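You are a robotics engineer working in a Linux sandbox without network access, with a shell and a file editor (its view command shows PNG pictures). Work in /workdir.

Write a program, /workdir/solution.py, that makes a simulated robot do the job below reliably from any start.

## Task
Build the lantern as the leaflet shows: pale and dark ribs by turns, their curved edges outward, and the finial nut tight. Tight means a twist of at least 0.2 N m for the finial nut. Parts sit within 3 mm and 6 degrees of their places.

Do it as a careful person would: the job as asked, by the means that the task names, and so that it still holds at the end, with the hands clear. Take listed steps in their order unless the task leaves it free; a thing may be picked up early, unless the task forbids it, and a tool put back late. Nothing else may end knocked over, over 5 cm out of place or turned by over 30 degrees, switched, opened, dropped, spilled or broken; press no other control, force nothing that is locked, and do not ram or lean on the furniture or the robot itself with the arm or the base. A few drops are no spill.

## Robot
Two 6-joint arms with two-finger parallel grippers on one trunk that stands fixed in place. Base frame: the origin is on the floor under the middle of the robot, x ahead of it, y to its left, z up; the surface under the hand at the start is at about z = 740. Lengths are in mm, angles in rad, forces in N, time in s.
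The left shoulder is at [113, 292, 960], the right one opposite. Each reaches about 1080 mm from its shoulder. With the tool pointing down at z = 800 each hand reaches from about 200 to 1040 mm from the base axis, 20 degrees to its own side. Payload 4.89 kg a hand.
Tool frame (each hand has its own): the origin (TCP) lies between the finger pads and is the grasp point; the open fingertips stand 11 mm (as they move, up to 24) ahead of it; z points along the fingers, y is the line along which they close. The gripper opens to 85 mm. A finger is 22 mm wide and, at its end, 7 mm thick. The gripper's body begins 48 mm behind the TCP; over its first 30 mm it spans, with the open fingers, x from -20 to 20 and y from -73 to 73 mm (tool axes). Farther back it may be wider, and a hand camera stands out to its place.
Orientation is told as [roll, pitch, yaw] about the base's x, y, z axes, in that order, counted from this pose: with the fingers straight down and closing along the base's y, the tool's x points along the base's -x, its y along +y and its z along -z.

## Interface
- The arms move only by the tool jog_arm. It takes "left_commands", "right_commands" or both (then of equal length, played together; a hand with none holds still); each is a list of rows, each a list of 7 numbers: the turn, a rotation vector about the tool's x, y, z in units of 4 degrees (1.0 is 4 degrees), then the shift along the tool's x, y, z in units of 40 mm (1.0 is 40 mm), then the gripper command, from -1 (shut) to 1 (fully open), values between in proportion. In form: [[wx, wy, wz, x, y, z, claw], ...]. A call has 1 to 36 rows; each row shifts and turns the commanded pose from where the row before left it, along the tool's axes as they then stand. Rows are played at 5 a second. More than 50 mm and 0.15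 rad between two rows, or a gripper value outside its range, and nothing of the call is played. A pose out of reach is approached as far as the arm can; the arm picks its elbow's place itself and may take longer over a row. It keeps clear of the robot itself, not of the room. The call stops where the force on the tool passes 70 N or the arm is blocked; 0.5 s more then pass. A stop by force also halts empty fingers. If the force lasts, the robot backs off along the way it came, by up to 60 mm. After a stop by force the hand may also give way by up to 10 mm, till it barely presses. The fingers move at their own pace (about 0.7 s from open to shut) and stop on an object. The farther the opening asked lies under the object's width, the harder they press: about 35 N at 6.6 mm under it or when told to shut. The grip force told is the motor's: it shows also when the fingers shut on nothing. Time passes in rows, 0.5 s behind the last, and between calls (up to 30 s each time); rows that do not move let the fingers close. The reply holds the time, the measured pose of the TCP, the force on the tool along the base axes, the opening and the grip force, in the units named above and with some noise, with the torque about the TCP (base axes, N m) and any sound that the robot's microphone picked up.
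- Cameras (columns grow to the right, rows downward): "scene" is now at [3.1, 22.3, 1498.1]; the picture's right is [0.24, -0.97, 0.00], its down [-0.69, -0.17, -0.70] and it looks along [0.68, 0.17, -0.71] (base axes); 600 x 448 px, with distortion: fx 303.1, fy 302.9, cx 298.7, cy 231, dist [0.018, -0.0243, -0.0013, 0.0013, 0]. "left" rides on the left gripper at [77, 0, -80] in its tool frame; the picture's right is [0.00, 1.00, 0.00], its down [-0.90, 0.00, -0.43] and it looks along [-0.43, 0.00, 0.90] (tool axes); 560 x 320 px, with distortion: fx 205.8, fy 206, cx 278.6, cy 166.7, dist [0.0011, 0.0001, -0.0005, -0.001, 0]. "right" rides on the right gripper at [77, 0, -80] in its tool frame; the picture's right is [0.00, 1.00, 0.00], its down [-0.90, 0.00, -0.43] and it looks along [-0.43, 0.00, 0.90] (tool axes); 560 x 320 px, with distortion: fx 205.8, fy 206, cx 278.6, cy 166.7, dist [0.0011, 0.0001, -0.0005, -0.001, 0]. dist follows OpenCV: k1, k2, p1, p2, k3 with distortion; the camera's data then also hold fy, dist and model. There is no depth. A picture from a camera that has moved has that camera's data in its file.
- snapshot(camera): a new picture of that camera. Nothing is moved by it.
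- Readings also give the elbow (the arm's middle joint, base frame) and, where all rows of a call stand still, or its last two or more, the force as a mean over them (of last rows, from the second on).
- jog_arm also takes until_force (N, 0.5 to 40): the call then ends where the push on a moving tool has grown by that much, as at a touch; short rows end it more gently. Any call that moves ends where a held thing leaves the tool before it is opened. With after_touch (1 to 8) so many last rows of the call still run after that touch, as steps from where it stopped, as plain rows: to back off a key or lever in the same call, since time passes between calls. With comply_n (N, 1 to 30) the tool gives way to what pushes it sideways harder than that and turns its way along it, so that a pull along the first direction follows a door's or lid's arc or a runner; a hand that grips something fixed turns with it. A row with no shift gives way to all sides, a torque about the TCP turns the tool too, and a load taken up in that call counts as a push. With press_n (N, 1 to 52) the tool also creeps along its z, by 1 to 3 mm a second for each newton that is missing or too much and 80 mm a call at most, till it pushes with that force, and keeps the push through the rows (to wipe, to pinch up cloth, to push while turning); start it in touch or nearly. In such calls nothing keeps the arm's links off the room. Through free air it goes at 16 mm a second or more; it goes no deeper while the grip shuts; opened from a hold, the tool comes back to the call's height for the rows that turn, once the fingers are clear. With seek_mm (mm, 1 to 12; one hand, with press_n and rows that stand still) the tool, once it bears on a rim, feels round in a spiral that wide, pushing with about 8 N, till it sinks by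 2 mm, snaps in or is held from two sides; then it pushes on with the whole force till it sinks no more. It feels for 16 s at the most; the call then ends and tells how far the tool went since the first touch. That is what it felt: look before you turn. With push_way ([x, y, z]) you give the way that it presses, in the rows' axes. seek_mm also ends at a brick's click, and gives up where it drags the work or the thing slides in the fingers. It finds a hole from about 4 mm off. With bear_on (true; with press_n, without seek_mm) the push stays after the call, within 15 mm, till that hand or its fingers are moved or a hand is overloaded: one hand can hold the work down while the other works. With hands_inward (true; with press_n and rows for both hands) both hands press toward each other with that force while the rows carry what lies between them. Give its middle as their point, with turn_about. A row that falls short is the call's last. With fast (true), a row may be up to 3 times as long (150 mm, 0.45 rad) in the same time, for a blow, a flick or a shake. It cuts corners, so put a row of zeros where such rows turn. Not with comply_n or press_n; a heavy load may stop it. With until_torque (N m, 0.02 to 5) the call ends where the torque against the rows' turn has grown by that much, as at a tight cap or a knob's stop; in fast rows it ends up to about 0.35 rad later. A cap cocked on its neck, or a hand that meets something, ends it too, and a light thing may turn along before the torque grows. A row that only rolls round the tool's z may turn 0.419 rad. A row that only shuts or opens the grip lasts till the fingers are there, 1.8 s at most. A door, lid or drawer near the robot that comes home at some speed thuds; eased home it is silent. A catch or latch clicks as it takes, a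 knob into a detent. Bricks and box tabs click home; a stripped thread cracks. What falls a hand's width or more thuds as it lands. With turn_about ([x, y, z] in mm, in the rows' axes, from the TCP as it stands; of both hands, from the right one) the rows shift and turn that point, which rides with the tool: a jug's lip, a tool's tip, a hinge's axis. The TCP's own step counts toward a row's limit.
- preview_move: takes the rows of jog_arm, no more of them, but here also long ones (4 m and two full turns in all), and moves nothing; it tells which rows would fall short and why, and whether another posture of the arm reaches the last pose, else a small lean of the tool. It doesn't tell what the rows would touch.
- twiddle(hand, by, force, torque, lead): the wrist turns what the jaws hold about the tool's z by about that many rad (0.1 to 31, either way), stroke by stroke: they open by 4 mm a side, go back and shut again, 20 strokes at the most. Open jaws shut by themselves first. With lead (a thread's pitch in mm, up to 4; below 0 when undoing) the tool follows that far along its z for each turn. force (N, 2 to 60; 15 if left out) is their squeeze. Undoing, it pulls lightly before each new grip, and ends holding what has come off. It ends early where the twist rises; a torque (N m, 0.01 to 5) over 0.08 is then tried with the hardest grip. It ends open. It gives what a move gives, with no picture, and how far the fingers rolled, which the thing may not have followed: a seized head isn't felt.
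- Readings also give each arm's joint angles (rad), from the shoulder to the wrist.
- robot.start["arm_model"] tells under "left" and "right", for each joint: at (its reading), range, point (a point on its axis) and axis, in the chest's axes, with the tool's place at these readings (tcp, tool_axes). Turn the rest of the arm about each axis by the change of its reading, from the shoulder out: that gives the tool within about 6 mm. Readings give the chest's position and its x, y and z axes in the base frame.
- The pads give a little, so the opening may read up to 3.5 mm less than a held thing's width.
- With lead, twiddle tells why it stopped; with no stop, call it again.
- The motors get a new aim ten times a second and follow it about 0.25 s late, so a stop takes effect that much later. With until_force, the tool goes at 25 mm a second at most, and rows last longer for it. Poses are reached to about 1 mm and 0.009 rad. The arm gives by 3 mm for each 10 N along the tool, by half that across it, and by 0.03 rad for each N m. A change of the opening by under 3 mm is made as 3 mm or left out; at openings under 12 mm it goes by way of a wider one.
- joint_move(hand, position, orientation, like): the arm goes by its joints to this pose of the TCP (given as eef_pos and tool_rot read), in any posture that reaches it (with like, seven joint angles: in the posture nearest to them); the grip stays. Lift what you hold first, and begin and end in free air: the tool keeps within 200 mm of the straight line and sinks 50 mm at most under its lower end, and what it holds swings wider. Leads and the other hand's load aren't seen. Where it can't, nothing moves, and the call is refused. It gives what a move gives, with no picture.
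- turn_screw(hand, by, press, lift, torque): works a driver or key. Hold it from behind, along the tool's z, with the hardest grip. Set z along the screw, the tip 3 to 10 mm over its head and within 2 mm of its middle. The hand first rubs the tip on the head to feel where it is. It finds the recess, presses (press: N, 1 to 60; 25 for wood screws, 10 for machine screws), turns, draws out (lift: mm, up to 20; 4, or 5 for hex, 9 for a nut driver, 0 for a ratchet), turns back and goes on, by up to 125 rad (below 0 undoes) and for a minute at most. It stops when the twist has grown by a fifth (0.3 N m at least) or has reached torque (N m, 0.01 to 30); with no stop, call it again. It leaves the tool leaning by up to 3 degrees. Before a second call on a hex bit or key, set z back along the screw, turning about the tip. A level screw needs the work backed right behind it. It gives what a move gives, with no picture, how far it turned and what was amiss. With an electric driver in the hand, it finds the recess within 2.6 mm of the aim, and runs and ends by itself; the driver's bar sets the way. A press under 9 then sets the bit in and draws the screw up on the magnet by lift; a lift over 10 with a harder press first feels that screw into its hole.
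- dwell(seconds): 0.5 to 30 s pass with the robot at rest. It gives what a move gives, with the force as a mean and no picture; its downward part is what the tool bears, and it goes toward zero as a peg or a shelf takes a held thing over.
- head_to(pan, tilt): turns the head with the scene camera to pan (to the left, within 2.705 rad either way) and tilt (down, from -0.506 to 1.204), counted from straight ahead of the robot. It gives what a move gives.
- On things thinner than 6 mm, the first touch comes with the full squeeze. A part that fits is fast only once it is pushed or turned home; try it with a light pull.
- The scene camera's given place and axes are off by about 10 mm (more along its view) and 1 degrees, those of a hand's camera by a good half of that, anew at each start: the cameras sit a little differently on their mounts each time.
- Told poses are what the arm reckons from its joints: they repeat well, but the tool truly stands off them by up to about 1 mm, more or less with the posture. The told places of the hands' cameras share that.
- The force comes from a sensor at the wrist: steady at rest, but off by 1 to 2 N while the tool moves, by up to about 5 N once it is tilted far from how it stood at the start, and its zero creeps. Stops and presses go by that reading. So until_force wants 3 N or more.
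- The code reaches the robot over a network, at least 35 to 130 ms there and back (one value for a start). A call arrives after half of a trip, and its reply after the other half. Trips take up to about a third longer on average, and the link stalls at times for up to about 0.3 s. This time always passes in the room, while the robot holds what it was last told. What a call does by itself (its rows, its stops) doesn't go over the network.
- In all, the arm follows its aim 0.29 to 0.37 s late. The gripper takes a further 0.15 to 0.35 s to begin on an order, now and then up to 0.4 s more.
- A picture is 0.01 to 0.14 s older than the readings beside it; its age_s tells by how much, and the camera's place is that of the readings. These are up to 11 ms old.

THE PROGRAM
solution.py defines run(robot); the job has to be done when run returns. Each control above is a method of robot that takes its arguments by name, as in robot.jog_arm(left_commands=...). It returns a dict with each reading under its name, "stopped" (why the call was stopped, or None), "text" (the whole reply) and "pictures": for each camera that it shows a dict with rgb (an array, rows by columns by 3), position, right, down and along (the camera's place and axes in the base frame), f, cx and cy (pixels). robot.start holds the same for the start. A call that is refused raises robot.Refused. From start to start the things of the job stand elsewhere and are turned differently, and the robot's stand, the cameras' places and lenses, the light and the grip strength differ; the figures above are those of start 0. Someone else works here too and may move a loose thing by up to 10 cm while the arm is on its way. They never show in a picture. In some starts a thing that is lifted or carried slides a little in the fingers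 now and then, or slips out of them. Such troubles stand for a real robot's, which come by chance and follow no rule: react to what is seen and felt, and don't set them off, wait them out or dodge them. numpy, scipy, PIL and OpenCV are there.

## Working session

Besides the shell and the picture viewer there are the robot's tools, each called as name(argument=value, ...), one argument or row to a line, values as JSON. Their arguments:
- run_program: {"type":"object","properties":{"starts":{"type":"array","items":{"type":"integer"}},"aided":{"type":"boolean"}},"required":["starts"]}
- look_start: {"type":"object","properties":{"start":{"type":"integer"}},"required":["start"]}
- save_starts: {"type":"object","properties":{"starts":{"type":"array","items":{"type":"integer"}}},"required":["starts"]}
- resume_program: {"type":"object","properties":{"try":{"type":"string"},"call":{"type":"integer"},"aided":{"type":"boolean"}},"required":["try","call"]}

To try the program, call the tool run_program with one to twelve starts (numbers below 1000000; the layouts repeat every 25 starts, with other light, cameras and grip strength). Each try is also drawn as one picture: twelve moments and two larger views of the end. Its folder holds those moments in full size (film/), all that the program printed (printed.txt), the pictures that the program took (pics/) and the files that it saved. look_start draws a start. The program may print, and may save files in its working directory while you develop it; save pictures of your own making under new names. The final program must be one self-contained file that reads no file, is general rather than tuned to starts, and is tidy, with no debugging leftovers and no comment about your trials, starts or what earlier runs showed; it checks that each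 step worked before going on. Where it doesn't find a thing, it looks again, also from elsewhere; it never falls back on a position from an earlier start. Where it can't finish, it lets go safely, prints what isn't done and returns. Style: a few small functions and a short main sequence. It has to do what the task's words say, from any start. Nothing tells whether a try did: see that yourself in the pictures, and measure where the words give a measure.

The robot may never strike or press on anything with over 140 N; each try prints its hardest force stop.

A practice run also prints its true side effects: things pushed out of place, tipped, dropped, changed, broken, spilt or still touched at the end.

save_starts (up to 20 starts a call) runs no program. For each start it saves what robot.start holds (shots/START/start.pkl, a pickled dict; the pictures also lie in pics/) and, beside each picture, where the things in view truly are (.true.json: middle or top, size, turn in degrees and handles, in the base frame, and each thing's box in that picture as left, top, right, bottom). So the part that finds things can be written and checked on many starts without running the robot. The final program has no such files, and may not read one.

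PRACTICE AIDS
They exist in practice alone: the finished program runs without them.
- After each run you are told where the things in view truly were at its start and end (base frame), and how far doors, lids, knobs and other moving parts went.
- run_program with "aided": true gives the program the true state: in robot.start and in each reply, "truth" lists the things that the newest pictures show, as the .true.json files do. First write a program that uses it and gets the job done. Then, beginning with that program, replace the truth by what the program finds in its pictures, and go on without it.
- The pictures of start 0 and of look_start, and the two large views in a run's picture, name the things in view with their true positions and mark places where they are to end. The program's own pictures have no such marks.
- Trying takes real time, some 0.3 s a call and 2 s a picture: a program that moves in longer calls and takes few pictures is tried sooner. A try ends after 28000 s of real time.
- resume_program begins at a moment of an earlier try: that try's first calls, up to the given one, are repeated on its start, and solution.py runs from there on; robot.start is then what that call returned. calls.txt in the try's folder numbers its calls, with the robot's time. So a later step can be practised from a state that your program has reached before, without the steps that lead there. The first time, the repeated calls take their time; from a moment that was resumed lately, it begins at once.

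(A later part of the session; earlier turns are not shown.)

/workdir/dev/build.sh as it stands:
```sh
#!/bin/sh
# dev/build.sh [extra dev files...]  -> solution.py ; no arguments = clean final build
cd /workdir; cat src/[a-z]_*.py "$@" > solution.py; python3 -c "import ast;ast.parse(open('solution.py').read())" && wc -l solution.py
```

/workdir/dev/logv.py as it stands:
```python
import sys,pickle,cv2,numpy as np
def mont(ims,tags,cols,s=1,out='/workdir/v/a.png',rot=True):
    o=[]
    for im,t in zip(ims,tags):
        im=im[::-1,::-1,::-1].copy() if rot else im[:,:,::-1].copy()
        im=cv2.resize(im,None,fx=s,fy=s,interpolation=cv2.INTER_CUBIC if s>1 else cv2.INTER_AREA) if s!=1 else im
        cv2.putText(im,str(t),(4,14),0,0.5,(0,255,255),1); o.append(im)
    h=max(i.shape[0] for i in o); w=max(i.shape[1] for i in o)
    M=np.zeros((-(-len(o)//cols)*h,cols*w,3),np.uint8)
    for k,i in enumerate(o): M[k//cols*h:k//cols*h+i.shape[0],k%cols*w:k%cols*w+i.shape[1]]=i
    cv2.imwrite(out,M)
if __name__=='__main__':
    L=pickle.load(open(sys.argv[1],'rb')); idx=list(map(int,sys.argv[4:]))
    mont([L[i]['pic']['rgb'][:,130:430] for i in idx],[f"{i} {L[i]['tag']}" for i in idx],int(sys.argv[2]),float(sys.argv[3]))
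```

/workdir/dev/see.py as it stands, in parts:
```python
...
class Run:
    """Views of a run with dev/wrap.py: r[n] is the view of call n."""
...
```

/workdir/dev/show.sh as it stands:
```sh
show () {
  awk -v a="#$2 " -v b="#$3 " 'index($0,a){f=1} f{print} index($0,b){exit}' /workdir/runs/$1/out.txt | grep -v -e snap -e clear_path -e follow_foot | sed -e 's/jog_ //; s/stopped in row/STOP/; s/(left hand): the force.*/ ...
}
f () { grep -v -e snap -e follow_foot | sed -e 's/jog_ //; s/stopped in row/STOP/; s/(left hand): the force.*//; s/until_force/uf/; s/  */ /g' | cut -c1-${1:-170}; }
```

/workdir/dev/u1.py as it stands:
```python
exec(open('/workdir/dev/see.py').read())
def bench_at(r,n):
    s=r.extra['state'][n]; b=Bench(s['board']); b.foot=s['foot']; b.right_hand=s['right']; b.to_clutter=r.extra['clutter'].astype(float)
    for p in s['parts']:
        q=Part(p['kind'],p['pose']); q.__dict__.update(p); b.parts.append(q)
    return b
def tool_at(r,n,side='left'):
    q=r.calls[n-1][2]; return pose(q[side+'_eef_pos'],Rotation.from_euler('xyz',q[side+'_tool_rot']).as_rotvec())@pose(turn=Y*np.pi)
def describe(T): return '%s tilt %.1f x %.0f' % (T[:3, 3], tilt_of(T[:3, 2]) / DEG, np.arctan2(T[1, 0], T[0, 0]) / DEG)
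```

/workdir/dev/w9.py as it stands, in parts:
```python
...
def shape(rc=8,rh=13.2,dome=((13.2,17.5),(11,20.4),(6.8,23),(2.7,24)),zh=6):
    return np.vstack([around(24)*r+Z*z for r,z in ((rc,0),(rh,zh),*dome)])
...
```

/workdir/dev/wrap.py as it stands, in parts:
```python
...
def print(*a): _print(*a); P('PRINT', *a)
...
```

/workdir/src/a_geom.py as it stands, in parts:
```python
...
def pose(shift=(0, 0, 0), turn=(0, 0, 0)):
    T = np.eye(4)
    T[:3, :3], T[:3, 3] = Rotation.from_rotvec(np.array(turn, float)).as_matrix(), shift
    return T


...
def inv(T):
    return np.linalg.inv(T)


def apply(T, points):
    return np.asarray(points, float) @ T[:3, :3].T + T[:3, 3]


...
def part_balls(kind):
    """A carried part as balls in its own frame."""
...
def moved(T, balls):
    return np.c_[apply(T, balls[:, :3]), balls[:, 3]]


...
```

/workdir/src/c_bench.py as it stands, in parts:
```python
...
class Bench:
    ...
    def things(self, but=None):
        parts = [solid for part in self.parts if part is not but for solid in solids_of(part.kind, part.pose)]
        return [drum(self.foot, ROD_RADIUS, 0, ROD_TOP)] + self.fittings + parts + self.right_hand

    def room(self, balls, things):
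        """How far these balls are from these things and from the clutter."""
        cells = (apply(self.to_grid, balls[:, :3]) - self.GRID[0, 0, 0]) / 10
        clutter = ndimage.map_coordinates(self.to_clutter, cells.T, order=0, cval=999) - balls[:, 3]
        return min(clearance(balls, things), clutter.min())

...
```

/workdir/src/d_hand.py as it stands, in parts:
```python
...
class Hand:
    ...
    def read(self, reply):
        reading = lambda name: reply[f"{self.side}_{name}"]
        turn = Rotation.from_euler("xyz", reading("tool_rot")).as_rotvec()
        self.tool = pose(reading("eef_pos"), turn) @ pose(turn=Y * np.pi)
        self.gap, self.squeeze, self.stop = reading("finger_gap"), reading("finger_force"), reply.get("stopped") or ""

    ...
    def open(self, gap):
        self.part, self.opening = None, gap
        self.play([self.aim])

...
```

```bash
cd /workdir && cat src/b_see.py
```

```text
# ---------------------------------------------------------------- what the parts look like

# Colours as red, green and blue over those of the wooden work surface.
WOOD, PALE, BROWN, BURNT = (1, 1, 1), (1.05, 1.08, 1.05), (.56, .46, .43), (.4, .35, .33)
GREY, WHITE, CREAM, DUSK = (.37, .42, .53), (1.16, 1.32, 1.65), (1.25, 1.37, 1.55), (.5, .52, .5)
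GREEN, BRASS, PINK, BLACK = (.33, .53, .66), (.95, .85, .42), (.97, .88, .88), (.12, .11, .1)
GILT, YELLOW, ORANGE, BIRCH = (.85, .85, .72), (1.12, 1.24, 1.25), (1.25, 1.05, .4), (1.3, 1.36, 1.33)
SIDE_LIGHT = np.array([.6, .55, .47])
CHANNELS = np.array([[1 / 3, 1 / 3, 1 / 3], [-2, 2, 0], [0, -2, 2]])
SMOOTH, RIDGE, GROOVE = (1, 1, -1e4), (1, 2, -1e4), (2, 2, -1e4)

# The range of each part's brightness, and of its green and blue tints at unit brightness.
TINTS = {"puck": ((.1, .05, .15), (.75, .36, .75)), "ring": ((.6, .08, 0), (2, .3, .6)),
         "shade": ((.15, .025, -.3), (2, .22, .2)), "roof": ((.15, .45, .05), (1, 1.2, .6)),
         "crown": ((.5, -.14, -.2), (2, .09, .06)), "foot": ((.5, -.14, -.3), (2, .2, .1)),
         "nut": ((.3, -.4, -1.5), (2, .12, -.55)), "wood": ((.35, -.2, -.35), (2, .1, .12)),
         "pale rib": ((.3, -.16, -.35), (2, .17, .12)), "dark rib": ((.1, -.8, -.5), (.7, -.16, .25))}


def edges(points, along, normals, colours, seen_with):
    """Rows of a model: a point, the edge's way, the faces to its left and right and their colours.

    The edge is seen with so many of these faces toward the eye, at least and at most, and from above a height.
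    """
    columns = [points, along, *normals, *colours, seen_with]
    return np.hstack([np.broadcast_to(c, (len(points), np.shape(c)[-1])) for c in columns])


def turned(*profile):
    """The edges of a turned part, from (radius, height, colour from here on), going up its outside."""
    corners = np.array([p[:2] for p in profile], float)
    ways = unit(np.diff(corners, axis=0))
    rows = []
    for i, (across, rise) in enumerate(ways):
        (r, z), colour = corners[i], profile[i][2]
        if i:
            out, (across0, rise0) = around(int(8 + r)), ways[i - 1]
            bend = across0 * rise - rise0 * across
            rule = GROOVE if bend < 0 else SMOOTH if 0 < bend < 0.45 else RIDGE
            rows.append(edges(out * r + Z * z, np.cross(Z, out), (out * rise - Z * across, out * rise0 - Z * across0),
                              (colour, profile[i - 1][2]), rule))
        count = int(np.ceil(norm(corners[i + 1] - corners[i]) / 6)) if rise else 0
        for share in (np.arange(count) + 0.5) / max(count, 1):
            r, z = corners[i] * (1 - share) + corners[i + 1] * share
            rows.append(edges(around(40) * r + Z * z, around(40) * across + Z * rise,
                              [around(40, side) * rise - Z * across for side in (-0.5, 0.5)], (colour, colour), SMOOTH))
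    return np.vstack(rows)


def outline(corners, face, inside, outside, wall=False):
    """The edges of a polygon that runs anticlockwise on a face; with wall, the face ends there."""
    rows = []
    for a, b in zip(corners, np.roll(corners, -1, 0)):
        count, way = int(np.ceil(norm(b - a) / 7)), unit(b - a)
        points = a + np.outer(np.arange(count) + 0.5, b - a) / count
        rows.append(edges(points, way, (face, np.cross(way, face) if wall else face), (inside, outside), RIDGE))
    return np.vstack(rows)


def slots(height, face):
    slot = np.array([[-1, -1, 0], [1, -1, 0], [1, 1, 0], [-1, 1, 0]]) * [8.6, 3.4 * face[2], 0] + [SLOT_CIRCLE, 0, height]
    return np.vstack([outline(apply(pose(turn=Z * k * np.pi / 4), slot), face, BLACK, PALE) for k in range(8)])


def crown_model():
    body = turned((0, 0, BLACK), (4, 0, PALE), (66, 0, BURNT), (66, DISC_HEIGHT, PALE), (BOSS_RADIUS, DISC_HEIGHT, PINK),
                  (BOSS_RADIUS, 20, PINK), (4, 20, BLACK), (0, 20))
    body[body[:, 2] > DISC_HEIGHT, 20] = 0
    return np.vstack([body, slots(DISC_HEIGHT, Z), slots(0, -Z)])


def rib_model(colour):
    belly = [(21 - 10 * s * s, 65 + 50 * s) for s in np.linspace(-1, 1, 15)]
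    shape = [(-8, 0), (8, 0), (8, RIB_TAB), *belly, (8, RIB_SHOULDER), (8, RIB_HEIGHT), (-8, RIB_HEIGHT),
             (-8, RIB_SHOULDER), (-14, RIB_SHOULDER), (-14, RIB_TAB), (-8, RIB_TAB)]
    holes = [around(4)[:, :2] * r * 1.4 + (RIB_HOLE + Z * k * HOLE_PITCH)[::2] for k, r in zip(range(-2, 3), (2, 3, 4, 3, 2))]
    rows = []
    for side in (-1, 1):
        on_face = lambda flat: np.insert(np.array(flat, float)[::-side], 1, 3 * side, axis=1)
        rows.append(outline(on_face(shape), Y * side, colour, BURNT, wall=True))
        rows += [outline(on_face(hole), Y * side, BLACK, colour) for hole in holes]
    return np.vstack(rows)


MODELS = {
    "foot": np.vstack([turned((0, -20, BURNT), (66, -20, BURNT), (66, 0, PALE), (ROD_RADIUS, 0, BRASS),
                              (ROD_RADIUS, ROD_TOP, BRASS), (0, ROD_TOP)), slots(0, Z)]),
    "puck": turned((0, 0, BLACK), (4, 0, GREY), (25.5, 0, GREY), (25.5, 17, GREY), (11, 17, GILT), (8, 17, GREY),
                   (4, 17, BLACK), (0, 17)),
    "ring": turned((0, 0, BURNT), (4, 0, WHITE), (21, 0, WHITE), (21, 12, WHITE), (16.7, 12, YELLOW), (12.5, 12, WHITE),
                   (4, 12, BURNT), (0, 12)),
    "shade": turned((0, 0, DUSK), (26.5, 0, CREAM), (29.5, 0, CREAM), (29.5, 98, CREAM), (26.5, 98, DUSK), (0, 98)),
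    "roof": turned((0, 0, BLACK), (4, 0, GREEN), (29, 0, GREEN), (29, 7, GREEN), (9, 22, GREEN), (4, 22, BLACK), (0, 22)),
    "nut": turned((0, 5.5, ORANGE), (13, 5.5, ORANGE), (13, 16.5, BRASS), (10.8, 20.6, BRASS), (6.8, 23.3, BRASS),
                  (2.7, 24.7, BRASS), (0, 25)),
    "crown": crown_model(), "pale rib": rib_model(BIRCH), "dark rib": rib_model(BROWN)}
NUT_HULL = np.vstack([around(24) * r + Z * z for r, z in ((8.5, 0), (13.2, 6), (13.2, 17.5), (11, 20.4), (6.8, 23), (2.7, 24))])


@lru_cache(None)
def features(kind):
    """The pieces of a model that all have to show. A rib has holes, two long edges and two ends."""
    model = MODELS[kind]
    if "rib" not in kind:
        return [model]
    across, along = np.abs(model[:, :3] - RIB_HOLE).T[::2]
    piece = np.select([along > 49.9, across < 7, model[:, 0] < 0], [0, 1, 2], 3)
    return [model[piece == k] for k in range(4)]


# ---------------------------------------------------------------- pictures

class View:
    """A picture of the hand's camera, its colours counted against the wood in it."""

    def __init__(self, picture, tool, gap, mount):
        self.told = pose(picture["position"])
        self.told[:3, :3] = np.transpose([picture["right"], picture["down"], picture["along"]])
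        self.mount, self.lens = mount, picture
        rgb = picture["rgb"].astype(np.float32)
        red, green, blue = rgb.transpose(2, 0, 1)
        wood = rgb[(green > 0.72 * red) & (blue < 0.88 * green) & (blue > 0.45 * red) & (red > np.median(red))]
        self.colour = (rgb / np.median(wood if len(wood) else rgb[0], axis=0) @ CHANNELS.T).astype(np.float32)
        self.fingers, self.blurs = finger_solids(tool, gap), {}
        self.ignore()

    @property
    def eye(self):
        return self.told @ self.mount

    def project(self, points):
        q, lens = apply(inv(self.eye), points), self.lens
        x, y = (np.clip(q[..., i] / np.maximum(q[..., 2], 1), -2, 2) for i in (0, 1))
        k1, k2, p1, p2 = lens["dist"][:4]
        r2 = x * x + y * y
        grow = 1 + r2 * (k1 + k2 * r2) + 2 * p1 * y + 2 * p2 * x
        return np.stack([(x * grow + p2 * r2) * lens["f"] + lens["cx"], (y * grow + p1 * r2) * lens["fy"] + lens["cy"]], -1)

    def ignore(self, solids=()):
        """From now on, leaves out the pixels that show the fingers or these solids."""
        self.free = np.ones(self.colour.shape[:2], np.uint8)
        for solid in [*self.fingers, *solids]:
            corners = np.rint(self.project(corners_of(solid, 1.2))).astype(np.int32)
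            cv2.fillConvexPoly(self.free, cv2.convexHull(corners), 0)

    def shows(self, pixels):
        return lookup(self.free, pixels) > 0

    def coloured(self, kind):
        """The pixels that have the colour of this kind of part."""
        colour = self.blurred(1)
        return cv2.inRange(np.dstack([colour[..., 0], colour[..., 1:] / np.maximum(colour[..., :1], 0.25)]), *TINTS[kind])

    def blurred(self, step):
        if step not in self.blurs:
            self.blurs[step] = cv2.GaussianBlur(self.colour, (0, 0), 0.5 * step + 0.2)
        return self.blurs[step]


def lookup(image, pixels):
    """The image's values at any array of pixel places; zero outside it."""
    flat = pixels.reshape(-1, 2).astype(np.float32)
    padded = np.resize(flat, (len(flat) // 1024 + 1, 1024, 2))
    values = cv2.remap(image, padded, None, cv2.INTER_LINEAR).reshape(-1, *image.shape[2:])
    return values[:len(flat)].reshape(pixels.shape[:-1] + image.shape[2:])


# ---------------------------------------------------------------- fitting a model's edges to pictures

def match(view, model, poses, step, reach=4):
    """Seeks each visible edge point of the model at each pose along its normal, in steps of so many pixels.

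    Gives for each: the pose's number, the point and the normal in the part's frame, how far off the edge
    was found (mm), a weight for that, how well the edge shows in place (0 to 1) and how well it should.
    """
    R, origin = poses[:, :3, :3], poses[:, :3, 3]
    eye = np.einsum("hji,hj->hi", R, view.eye[:3, 3] - origin)
    left, right = (eye @ n.T > (n * model[:, :3]).sum(1) for n in (model[:, 6:9], model[:, 9:12]))
    count = left.astype(np.int8) + right
    k, i = np.nonzero((count >= model[:, 18]) & (count <= model[:, 19]) & (eye[:, 2:] > model[:, 20]))
    world = lambda local: np.einsum("nij,nj->ni", R[k], local) + origin[k]
    pixel = view.project(world(model[i, :3]))
    shown = view.shows(pixel)
    k, i, pixel = k[shown], i[shown], pixel[shown]
    row = model[i]
    point, ray = row[:, :3], row[:, :3] - eye[k]
    across = np.cross(row[:, 3:6], unit(ray))
    normal = unit(across + 1e-9)
    way = view.project(world(point + normal)) - pixel
    lit = lambda n, colour: colour * (SIDE_LIGHT + (1 - SIDE_LIGHT) * (R[k, 2] * n).sum(1, keepdims=True))
    contrast = (np.where(left[k, i, None], lit(row[:, 6:9], row[:, 12:15]), WOOD)
                - np.where(right[k, i, None], lit(row[:, 9:12], row[:, 15:18]), WOOD)) @ CHANNELS.T
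    contrast[:, 0] -= np.clip(contrast[:, 0], -0.15, 0.15)
    size = norm(contrast) + 0.05
    places = np.arange(-reach - 1, reach + 2) * step
    colours = lookup(view.blurred(step), pixel[:, None] + unit(way + 1e-9)[:, None] * places[:, None])
    profile = np.einsum("nsc,nc->ns", colours, contrast / size[:, None] ** 2)
    rise = profile[:, 2:] - profile[:, :-2]
    strength = np.clip(rise / (0.2 * min(step, 2)), 0, 1)
    best = np.argmax(np.sqrt(np.clip(rise, 0, 1)) / (1 + (np.arange(-reach, reach + 1) / (1.5 * reach)) ** 2), 1)
    n, middle = np.arange(len(k)), np.clip(best, 1, 2 * reach - 1)
    a, b, c = (rise[n, middle + d] for d in (-1, 0, 1))
    off = middle - reach + np.clip((c - a) / np.maximum(2 * (2 * b - a - c), 1e-6), -1, 1)
    due = norm(across) * np.minimum(size / 0.5, 1)
    weight = due * strength[n, best] / (1 + (off / 2) ** 2) * (norm(way) / step) ** 2
    return k, point, normal, off * step / (norm(way) + 1e-6), weight, strength[:, reach] / (1 + (off / 2) ** 2), due


def sums(k, count, values):
    return sparse.csr_matrix((np.ones(len(k)), (k, np.arange(len(k)))), (count, len(k))) @ values


def fit(kind, views, starts, steps=(2, 2, 1, 1, 1), slack=(30, 30, 30, 0.5, 0.5, 0.5), thin=1, axes=np.eye(3)):
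    """Draws each start pose onto the edges in the views; slack is how far it may well shift and turn on the axes."""
    poses, centre = np.array(starts, float).reshape(-1, 4, 4), middle_of(kind)
    scaled = np.kron(np.eye(2), axes) / slack
    stiff, gone = scaled @ scaled.T, np.zeros((len(poses), 6))
    for step in steps:
        k, point, normal, off, weight = map(np.concatenate, list(zip(*(match(v, MODELS[kind][::thin], poses, step)
                                                                       for v in views)))[:5])
        rows = np.c_[normal, np.cross(point - centre, normal), off]
        total = sums(k, len(poses), ((weight[:, None] * rows[:, :6])[:, :, None] * rows[:, None]).reshape(-1, 42))
        total = total.reshape(-1, 6, 7)
        change = np.linalg.solve(total[..., :6] + stiff, (total[..., 6] - gone @ stiff)[..., None])[..., 0]
        move = np.tile(np.eye(4), (len(poses), 1, 1))
        move[:, :3, :3] = Rotation.from_rotvec(change[:, 3:]).as_matrix()
        move[:, :3, 3] = centre + change[:, :3] - move[:, :3, :3] @ centre
        poses, gone = poses @ move, gone + change
    return poses


def inner_points(kind):
    if "rib" in kind:
        return block([-7, 10], [0], [30, 52, 78, 100])[:, :3]
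    if kind == "shade":
        return np.outer([15, 30, 50, 68, 83], Z)
    radius, height = {"puck": (18, 8), "ring": (15, 6), "roof": (20, 7), "nut": (5, 14)}.get(kind, (30, 2))
    return around(6) * radius + Z * height


def tinted(kind, views, points):
    """The share of each group of points at which the views show the part's colour."""
    total = count = 0
    for view in views:
        pixels = view.project(points)
        total = total + (lookup(view.coloured(kind) * view.free, pixels) > 0).sum(-1)
        count = count + view.shows(pixels).sum(-1)
    return (total + 0.7) / (count + 1)


def edge_share(model, views, poses, step=1, thin=1):
    """The share of the model's edges that the views show at each pose; rather low if few of them are in sight."""
    k, *_, shown, due = map(np.concatenate, zip(*(match(view, model[::thin], poses, step, 2) for view in views)))
    doubt = (8 + 2 * len(views)) / thin
    return (sums(k, len(poses), shown * due) + 0.2 * doubt) / (sums(k, len(poses), due) + doubt)


def likeness(kind, views, poses, step=1, thin=1):
    """How well the views show the part at each pose, by its edges and its colour."""
    poses = np.reshape(poses, (-1, 4, 4))
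    shares = [edge_share(piece, views, poses, step, thin) for piece in features(kind)]
    inside = np.einsum("hij,pj->hpi", poses[:, :3, :3], inner_points(kind)) + poses[:, None, :3, 3]
    return np.prod(shares, 0) ** (1 / len(shares)) * np.minimum(0.3 + tinted(kind, views, inside), 1)


def middle_of(kind):
    return Z * (0 if kind == "foot" else RIB_HEIGHT / 2 if "rib" in kind else SIZE[kind][1] / 2)


def calibrate(views, foot):
    """Fits the foot's pose and the camera's true place on its mount, which all views share."""
    mount = views[0].mount
    stiff = np.diag(1 / np.square([50, 50, 50, 1e-4, 1e-4, 1, 10, 10, 10, 0.02, 0.02, 0.02]))
    for step in (3, 3, 2, 2, 2, 1, 1, 1, 1):
        A, b = stiff.copy(), np.zeros(12)
        for view in views:
            _, point, normal, off, weight, *_ = match(view, MODELS["foot"], foot[None], step)
            to_eye = inv(view.eye) @ foot
            seen, facing = apply(to_eye, point), normal @ to_eye[:3, :3].T
            rows = np.c_[normal, np.cross(point, normal), -facing, -np.cross(seen, facing)]
            A, b = A + rows.T * weight @ rows, b + rows.T * weight @ off
        change = np.linalg.solve(A, b)
        foot = foot @ pose(change[:3], Z * change[5])
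        mount[:] = mount @ pose(change[6:9], change[9:])
        for view in views:
            view.ignore()
    return foot


# ---------------------------------------------------------------- searching for a part

def busy(views, points):
    """How much of an edge the views show near each point."""
    total = count = 0
    for view in views:
        slope = np.sqrt(np.square(np.gradient(view.blurred(1), axis=(0, 1))).sum((0, 3)))
        pixels = view.project(points)
        near = cv2.GaussianBlur(np.clip(slope / 0.04 - 0.7, 0, 1) * view.free, (0, 0), 3)
        total, count = total + np.sqrt(lookup(near, pixels)), count + view.shows(pixels)
    return total / (count + 0.5)


def lies(kind, tips):
    """The part's poses over a spot of a level surface, tipped by these angles, in all directions."""
    spins = {"foot": (0, 15, 30), "crown": (0, 15, 30)}.get(kind, (0, 90, 180, 270) if "rib" in kind else (0,))
    poses = []
    for tip in tips:
        count = max(1, round(np.sin(tip * DEG) * (16 if "rib" in kind or kind == "shade" else 8)))
        for turn in np.arange(count) * 2 * np.pi / count:
            for spin in spins:
                T = pose(turn=Z * turn) @ pose(turn=X * tip * DEG) @ pose(turn=Z * spin * DEG) @ pose(-middle_of(kind))
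                poses.append(pose(-Z * apply(T, MODELS[kind][:, :3])[:, 2].min()) @ T)
    return np.array(poses)


def flipped(kind, T):
    return T @ pose(2 * middle_of(kind), X * np.pi)


def doubles(kind, T):
    """T and the poses in which the part would look much the same."""
    if "rib" in kind:
        return [T] + [T @ pose(RIB_HOLE, axis * np.pi) @ pose(-RIB_HOLE) for axis in (X, Y, Z)]
    if kind == "crown":
        return [T, T @ pose(Z * DISC_HEIGHT, X * np.pi)]
    return [T] if kind in ("shade", "nut") else [T, flipped(kind, T)]


def flat_ribs(view, spots):
    """Poses of a rib that lies near these spots, wherever the view shows a row of five dark dots."""
    (yy, xy), (_, xx) = map(np.gradient, np.gradient(view.blurred(3)[..., 0]))
    dots = cv2.dilate(np.maximum(xx + yy - np.hypot(xx - yy, 2 * xy), 0) ** 0.1 * view.free, np.ones((3, 3)))
    places = (spots[:, None] + block(*2 * [np.arange(-9, 10, 3)], [0, BOARD_HEIGHT])[:, :3]).reshape(-1, 3)
    places, ways = places[np.argsort(-lookup(dots, view.project(places)))[:1500]], around(90)[:45]
    rows = lookup(dots, view.project(places[:, None, None] + ways[:, None] * np.c_[-2:3] * HOLE_PITCH)).prod(2)
    best = zip(*np.unravel_index(np.argsort(-rows, axis=None)[:12], rows.shape))
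    return [T for at, way in best
            for T in doubles("rib", frame(places[at] - 3 * Z, ways[way], np.cross(Z, ways[way])) @ pose(-RIB_HOLE))]


def search(kind, views, spots, tips, tries, hints=()):
    """The likeliest poses of a part that rests near these spots or hinted poses, best first, and their likeness."""
    turns = lies(kind, tips)
    sharp = MODELS[kind][MODELS[kind][:, 19] == 2, :3]
    marks = np.array([apply(T, sharp[np.linspace(0, len(sharp) - 1, 13).astype(int)]) for T in turns])
    inside = np.array([apply(T, inner_points(kind)) for T in turns])
    promise = busy(views, spots[:, None, None] + marks).mean(2) * (0.1 + tinted(kind, views, spots[:, None, None] + inside))
    at, way = np.unravel_index(np.argsort(-promise, axis=None)[:tries], promise.shape)
    poses = turns[way]
    poses[:, :3, 3] += spots[at]
    thin = 7 if len(MODELS[kind]) > 500 else 3
    poses = np.concatenate([fit(kind, views, batch, (3, 3, 2), (20, 20, 20, 0.1, 0.1, 0.1), thin)
                            for batch in np.array_split(poses, len(poses) // 500 + 1)])
    poses = [*fit(kind, views, [*poses[np.argsort(-likeness(kind, views, poses, 2, thin))[:40]], *hints]), *hints]
    score = likeness(kind, views, poses)
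    return np.array(poses)[np.argsort(-score)], np.sort(score)[::-1]


def levelled(kind, T):
    """The nearest pose in which the part would rest on a level surface."""
    axis = T[:3, np.argmax(np.abs(T[2, :3]))] if "rib" in kind else T[:3, 2]
    if tilt_of(np.abs(axis)) > 45 * DEG:
        axis = unit(Z - axis * axis[2])
    middle = apply(T, middle_of(kind))
    return pose(middle, np.cross(axis * np.sign(axis[2]), Z)) @ pose(-middle) @ T


def refine(kind, views, T):
    """The pose near T that the views show best, and its likeness; a level pose is favoured."""
    free = fit(kind, views, T)[0]
    level = levelled(kind, free)
    level = fit(kind, views, level, (1, 1, 1), (9, 9, 9, 1e-5, 1e-5, 0.05), axes=level[:3, :3].T)[0]
    free_score, level_score = likeness(kind, views, [free, level])
    return (level, level_score) if level_score > free_score - (0.08 if kind == "nut" else 0.025) else (free, free_score)


def nut_lie(views, middle):
    """How the nut lies round its middle. It looks like a ball, but for the finer shape of its outline and its dark hole."""
    poses = np.array([pose(middle, Z * yaw) @ pose(turn=Y * tip) @ pose(-middle_of("nut"))
                      for tip in np.radians([0, 16, *range(36, 157, 12), 180])
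                      for yaw in np.linspace(0, 2 * np.pi, int(1 + 30 * np.sin(tip)), endpoint=False)])
    hulls = np.array([apply(T, NUT_HULL) for T in poses])
    ways, radii, misfit = around(24)[:, :2], np.arange(0, 18, 0.25), 0.1 * (poses[:, 2, 2] < 0.99)
    for view in views:
        sight = view.eye[:3, 3] - middle
        scale = view.lens["f"] / norm(sight)
        brightness, _, blue = lookup(view.colour, view.project(middle) + ways[:, None] * radii[:, None] * scale).T
        rim = ways.T * ((blue < -0.5 * np.maximum(brightness, 0.25)) * radii[:, None]).max(0)
        off = (ways @ rim).max(1) - (view.project(hulls) @ ways.T).max(1) / scale
        hole = lookup(cv2.erode(view.colour[..., 0], None), view.project(poses[:, :3, 3])) / np.median(brightness[radii == 8])
        facing = np.clip(-3 * poses[:, :3, 2] @ unit(sight) - 0.6, 0, 1)
        misfit += 2 * norm(np.fft.rfft(off / len(ways))[:, 2:]) ** 2 + 3 * facing * np.clip(hole - 0.5, -0.3, 0.3)
    return poses[np.argmin(misfit)]
```

```bash
cd /workdir && . dev/show.sh && grep -n -e PRINT -e INJECT runs/026_start387/out.txt | head -30; ls runs/026_start387 | head; cat dev/see.py | head -40
```

```text
152:  INJECT drop at row 4 of 16
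154:PRINT The shade: it slipped out of the fingers.
377:PRINT The shade: it is not to be seen.
531:PRINT The shade: there is no way to grip it.
557:PRINT The shade: there is no way to grip it.
583:PRINT The shade: there is no way to grip it.
609:PRINT The shade: there is no way to grip it.
635:PRINT The shade: there is no way to grip it.
661:PRINT The shade: there is no way to grip it.
687:PRINT The shade: there is no way to grip it.
713:PRINT The shade: there is no way to grip it.
739:PRINT The shade: there is no way to grip it.
765:PRINT The shade: there is no way to grip it.
791:PRINT The shade: there is no way to grip it.
817:PRINT The shade: there is no way to grip it.
818:PRINT Stopped: the shade doesn't get to its place. Not mounted: shade, pale rib, pale rib, pale rib, pale rib, dark rib, dark rib, dark rib, dark rib, crown, roof, nut.
calls.txt
film
film.png
log.pkl
out.txt
pics
printed.txt
solution.py
import pickle,sys,glob,time
sys.path.insert(0,'/workdir/dev')
import os
for f in sorted(glob.glob('/workdir/src/[a-z]_*.py')): exec(compile(open(f).read(),f,'exec'))
from logv import mont
np.set_printoptions(suppress=True,precision=2,linewidth=170)
SETS=sorted(glob.glob('/workdir/runs/01[12]_start*'),key=lambda s:s[-3:])
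def load(d):
    L=pickle.load(open(d+'/log.pkl','rb')); mount=np.eye(4)
    for e in L: e['v']=View(e['pic'],e['T'],e['gap'],mount)
    return L
def true(L,name,last=False):
    for e in (L[::-1] if last else L):
        for t in e['truth'] or []:
            if name in t['name']: return t
def draw(e,items,s=4,half=None,mask=False):
    v=e['v']; im=cv2.resize(e['pic']['rgb'],None,fx=s,fy=s,interpolation=cv2.INTER_CUBIC); c=None
    if mask: im[cv2.resize(v.free,None,fx=s,fy=s,interpolation=0)==0,0]=120
    for kind,P in items:
        k,p,n,off,w,sh,due=match(v,MODELS[kind],P[None],1,2)
        uv=(v.project(apply(P,p))+.5)*s-.5
        for q,a,d in zip(uv,sh,due): cv2.circle(im,tuple(np.rint(q*8).astype(int)),8 if s>2 else 4,(0,255,0) if a>.5 else (255,0,0) if d>.4 else (0,0,255),-1,cv2.LINE_AA,3)
        if c is None: c=(v.project(apply(P,middle_of(kind)))*s).astype(int)
    if half:
        im=cv2.getRectSubPix(im,(2*half,2*half),tuple(map(float,c)))
    return im
def calibrated(d):
    L=load(d); t=true(L,'foot'); F=pose([*t['centre'][:2],776],Z*t['yaw']*DEG)
    F=calibrate([e['v'] for e in L if e['tag']=='calib'],F)
    for e in L: e['v'].ignore()
    return L,F

def from_truth(kind,t,views):
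    c=np.array(t['centre']); starts=[pose(c,heading(a)*t['tilt']*DEG)@pose(-middle_of(kind),Z*(t['yaw']+y)*DEG) for a in np.arange(12)*np.pi/6 for y in ((0,15,30) if kind=='crown' else (0,))]
    P=fit(kind,views,starts); sc=likeness(kind,views,P); return P[np.argmax(sc)],sc.max()
def tilt(P): return np.arccos(np.clip(P[2,2],-1,1))/DEG

class Run:
    """Views of a run with dev/wrap.py: r[n] is the view of call n."""
    def __init__(s,name):
```

```bash
cd /workdir && cat > dev/z1.py <<'E'
exec(open('/workdir/dev/u1.py').read())
r=Run('026_start387')
ks=sorted(r.extra['state'])
n=ks[-1]
b=bench_at(r,n)
p=[q for q in b.parts if q.kind=='shade'][0]
print(describe(p.pose),p.middle,apply(inv(b.board),p.middle), p.pose[:3,2])
ims=[]
for k in ks[-4:]:
    q=r.calls[k-1][2]['pictures']['left']['rgb']; ims.append(cv2.imdecode(q,1)[...,::-1])
# clutter map
h=(b.to_clutter<=-9).sum(2)
m=np.clip(h.T[::-1]*12,0,255).astype(np.uint8); m=cv2.resize(m,None,fx=10,fy=10,interpolation=0); m=np.dstack([m]*3)
for x in moved(p.pose,part_balls('shade')):
    g=apply(b.to_grid,x[:3]); cv2.circle(m,(int(g[0]+505),int(m.shape[0]-(g[1]+105))),1,(0,0,255),-1)
top=np.vstack([np.hstack(ims[:2]),np.hstack(ims[2:])])
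m=np.pad(m,((0,0),(0,top.shape[1]-m.shape[1]),(0,0)))
cv2.imwrite('/workdir/v/z1.png',np.vstack([top[...,::-1][...,::-1],m]))
print(b.room(moved(p.pose,part_balls('shade')),b.things(p)))
E
python3 dev/z1.py
```

```text
[891.72  56.98 767.57] tilt 90.0 x -47 [927.53  90.43 767.57] [ -0.07 282.77  19.78] [0.73 0.68 0.  ]
-13.0
```

View /workdir/v/z1.png

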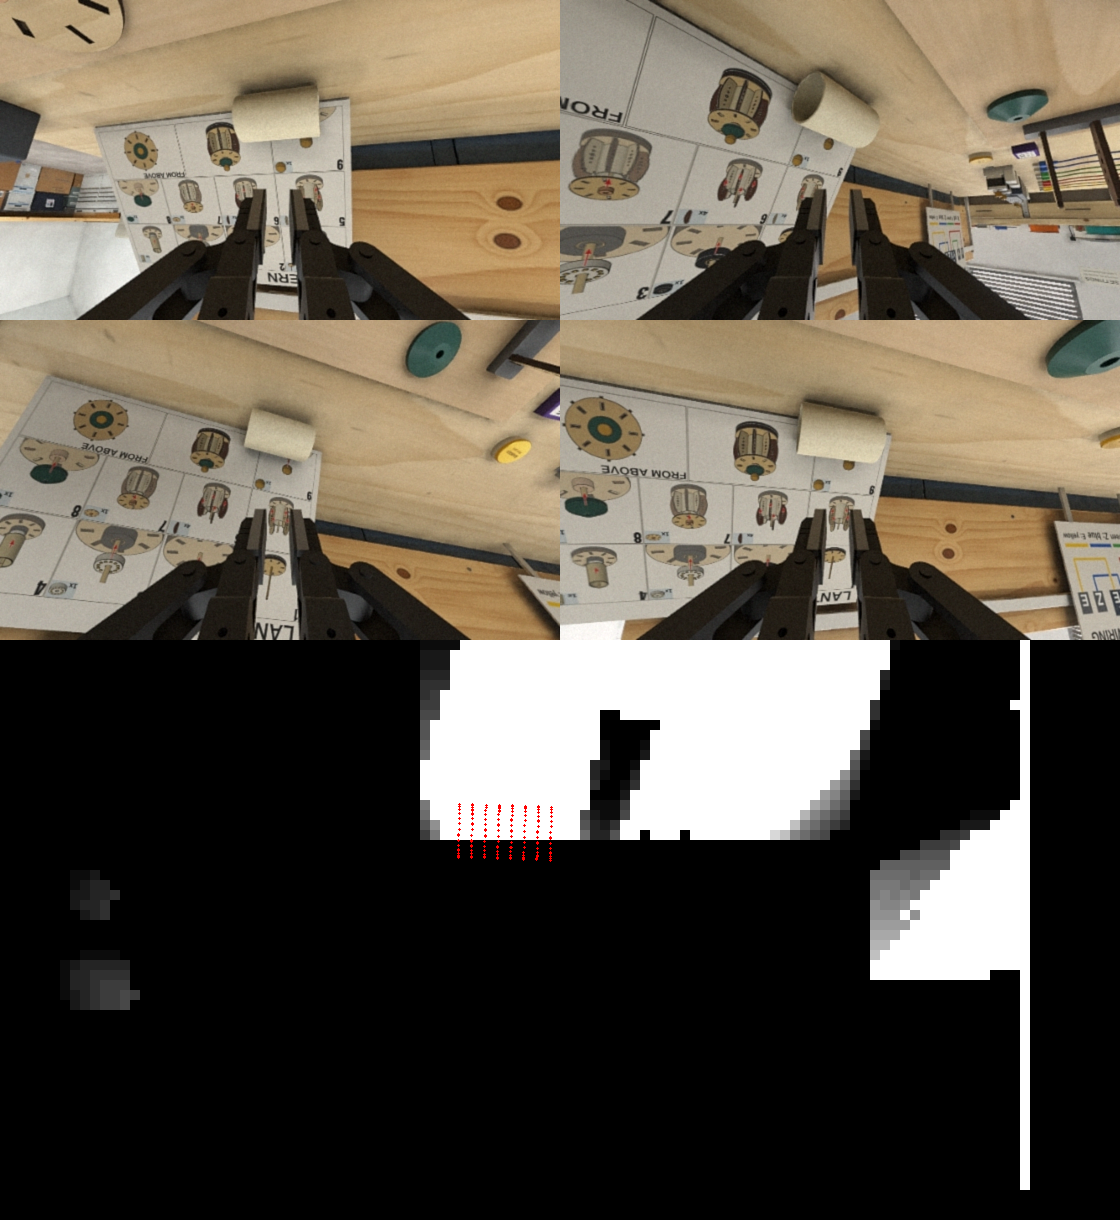

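```bash
cd /workdir && dev/build.sh dev/wrap.py
```

```text
1738 solution.py
```

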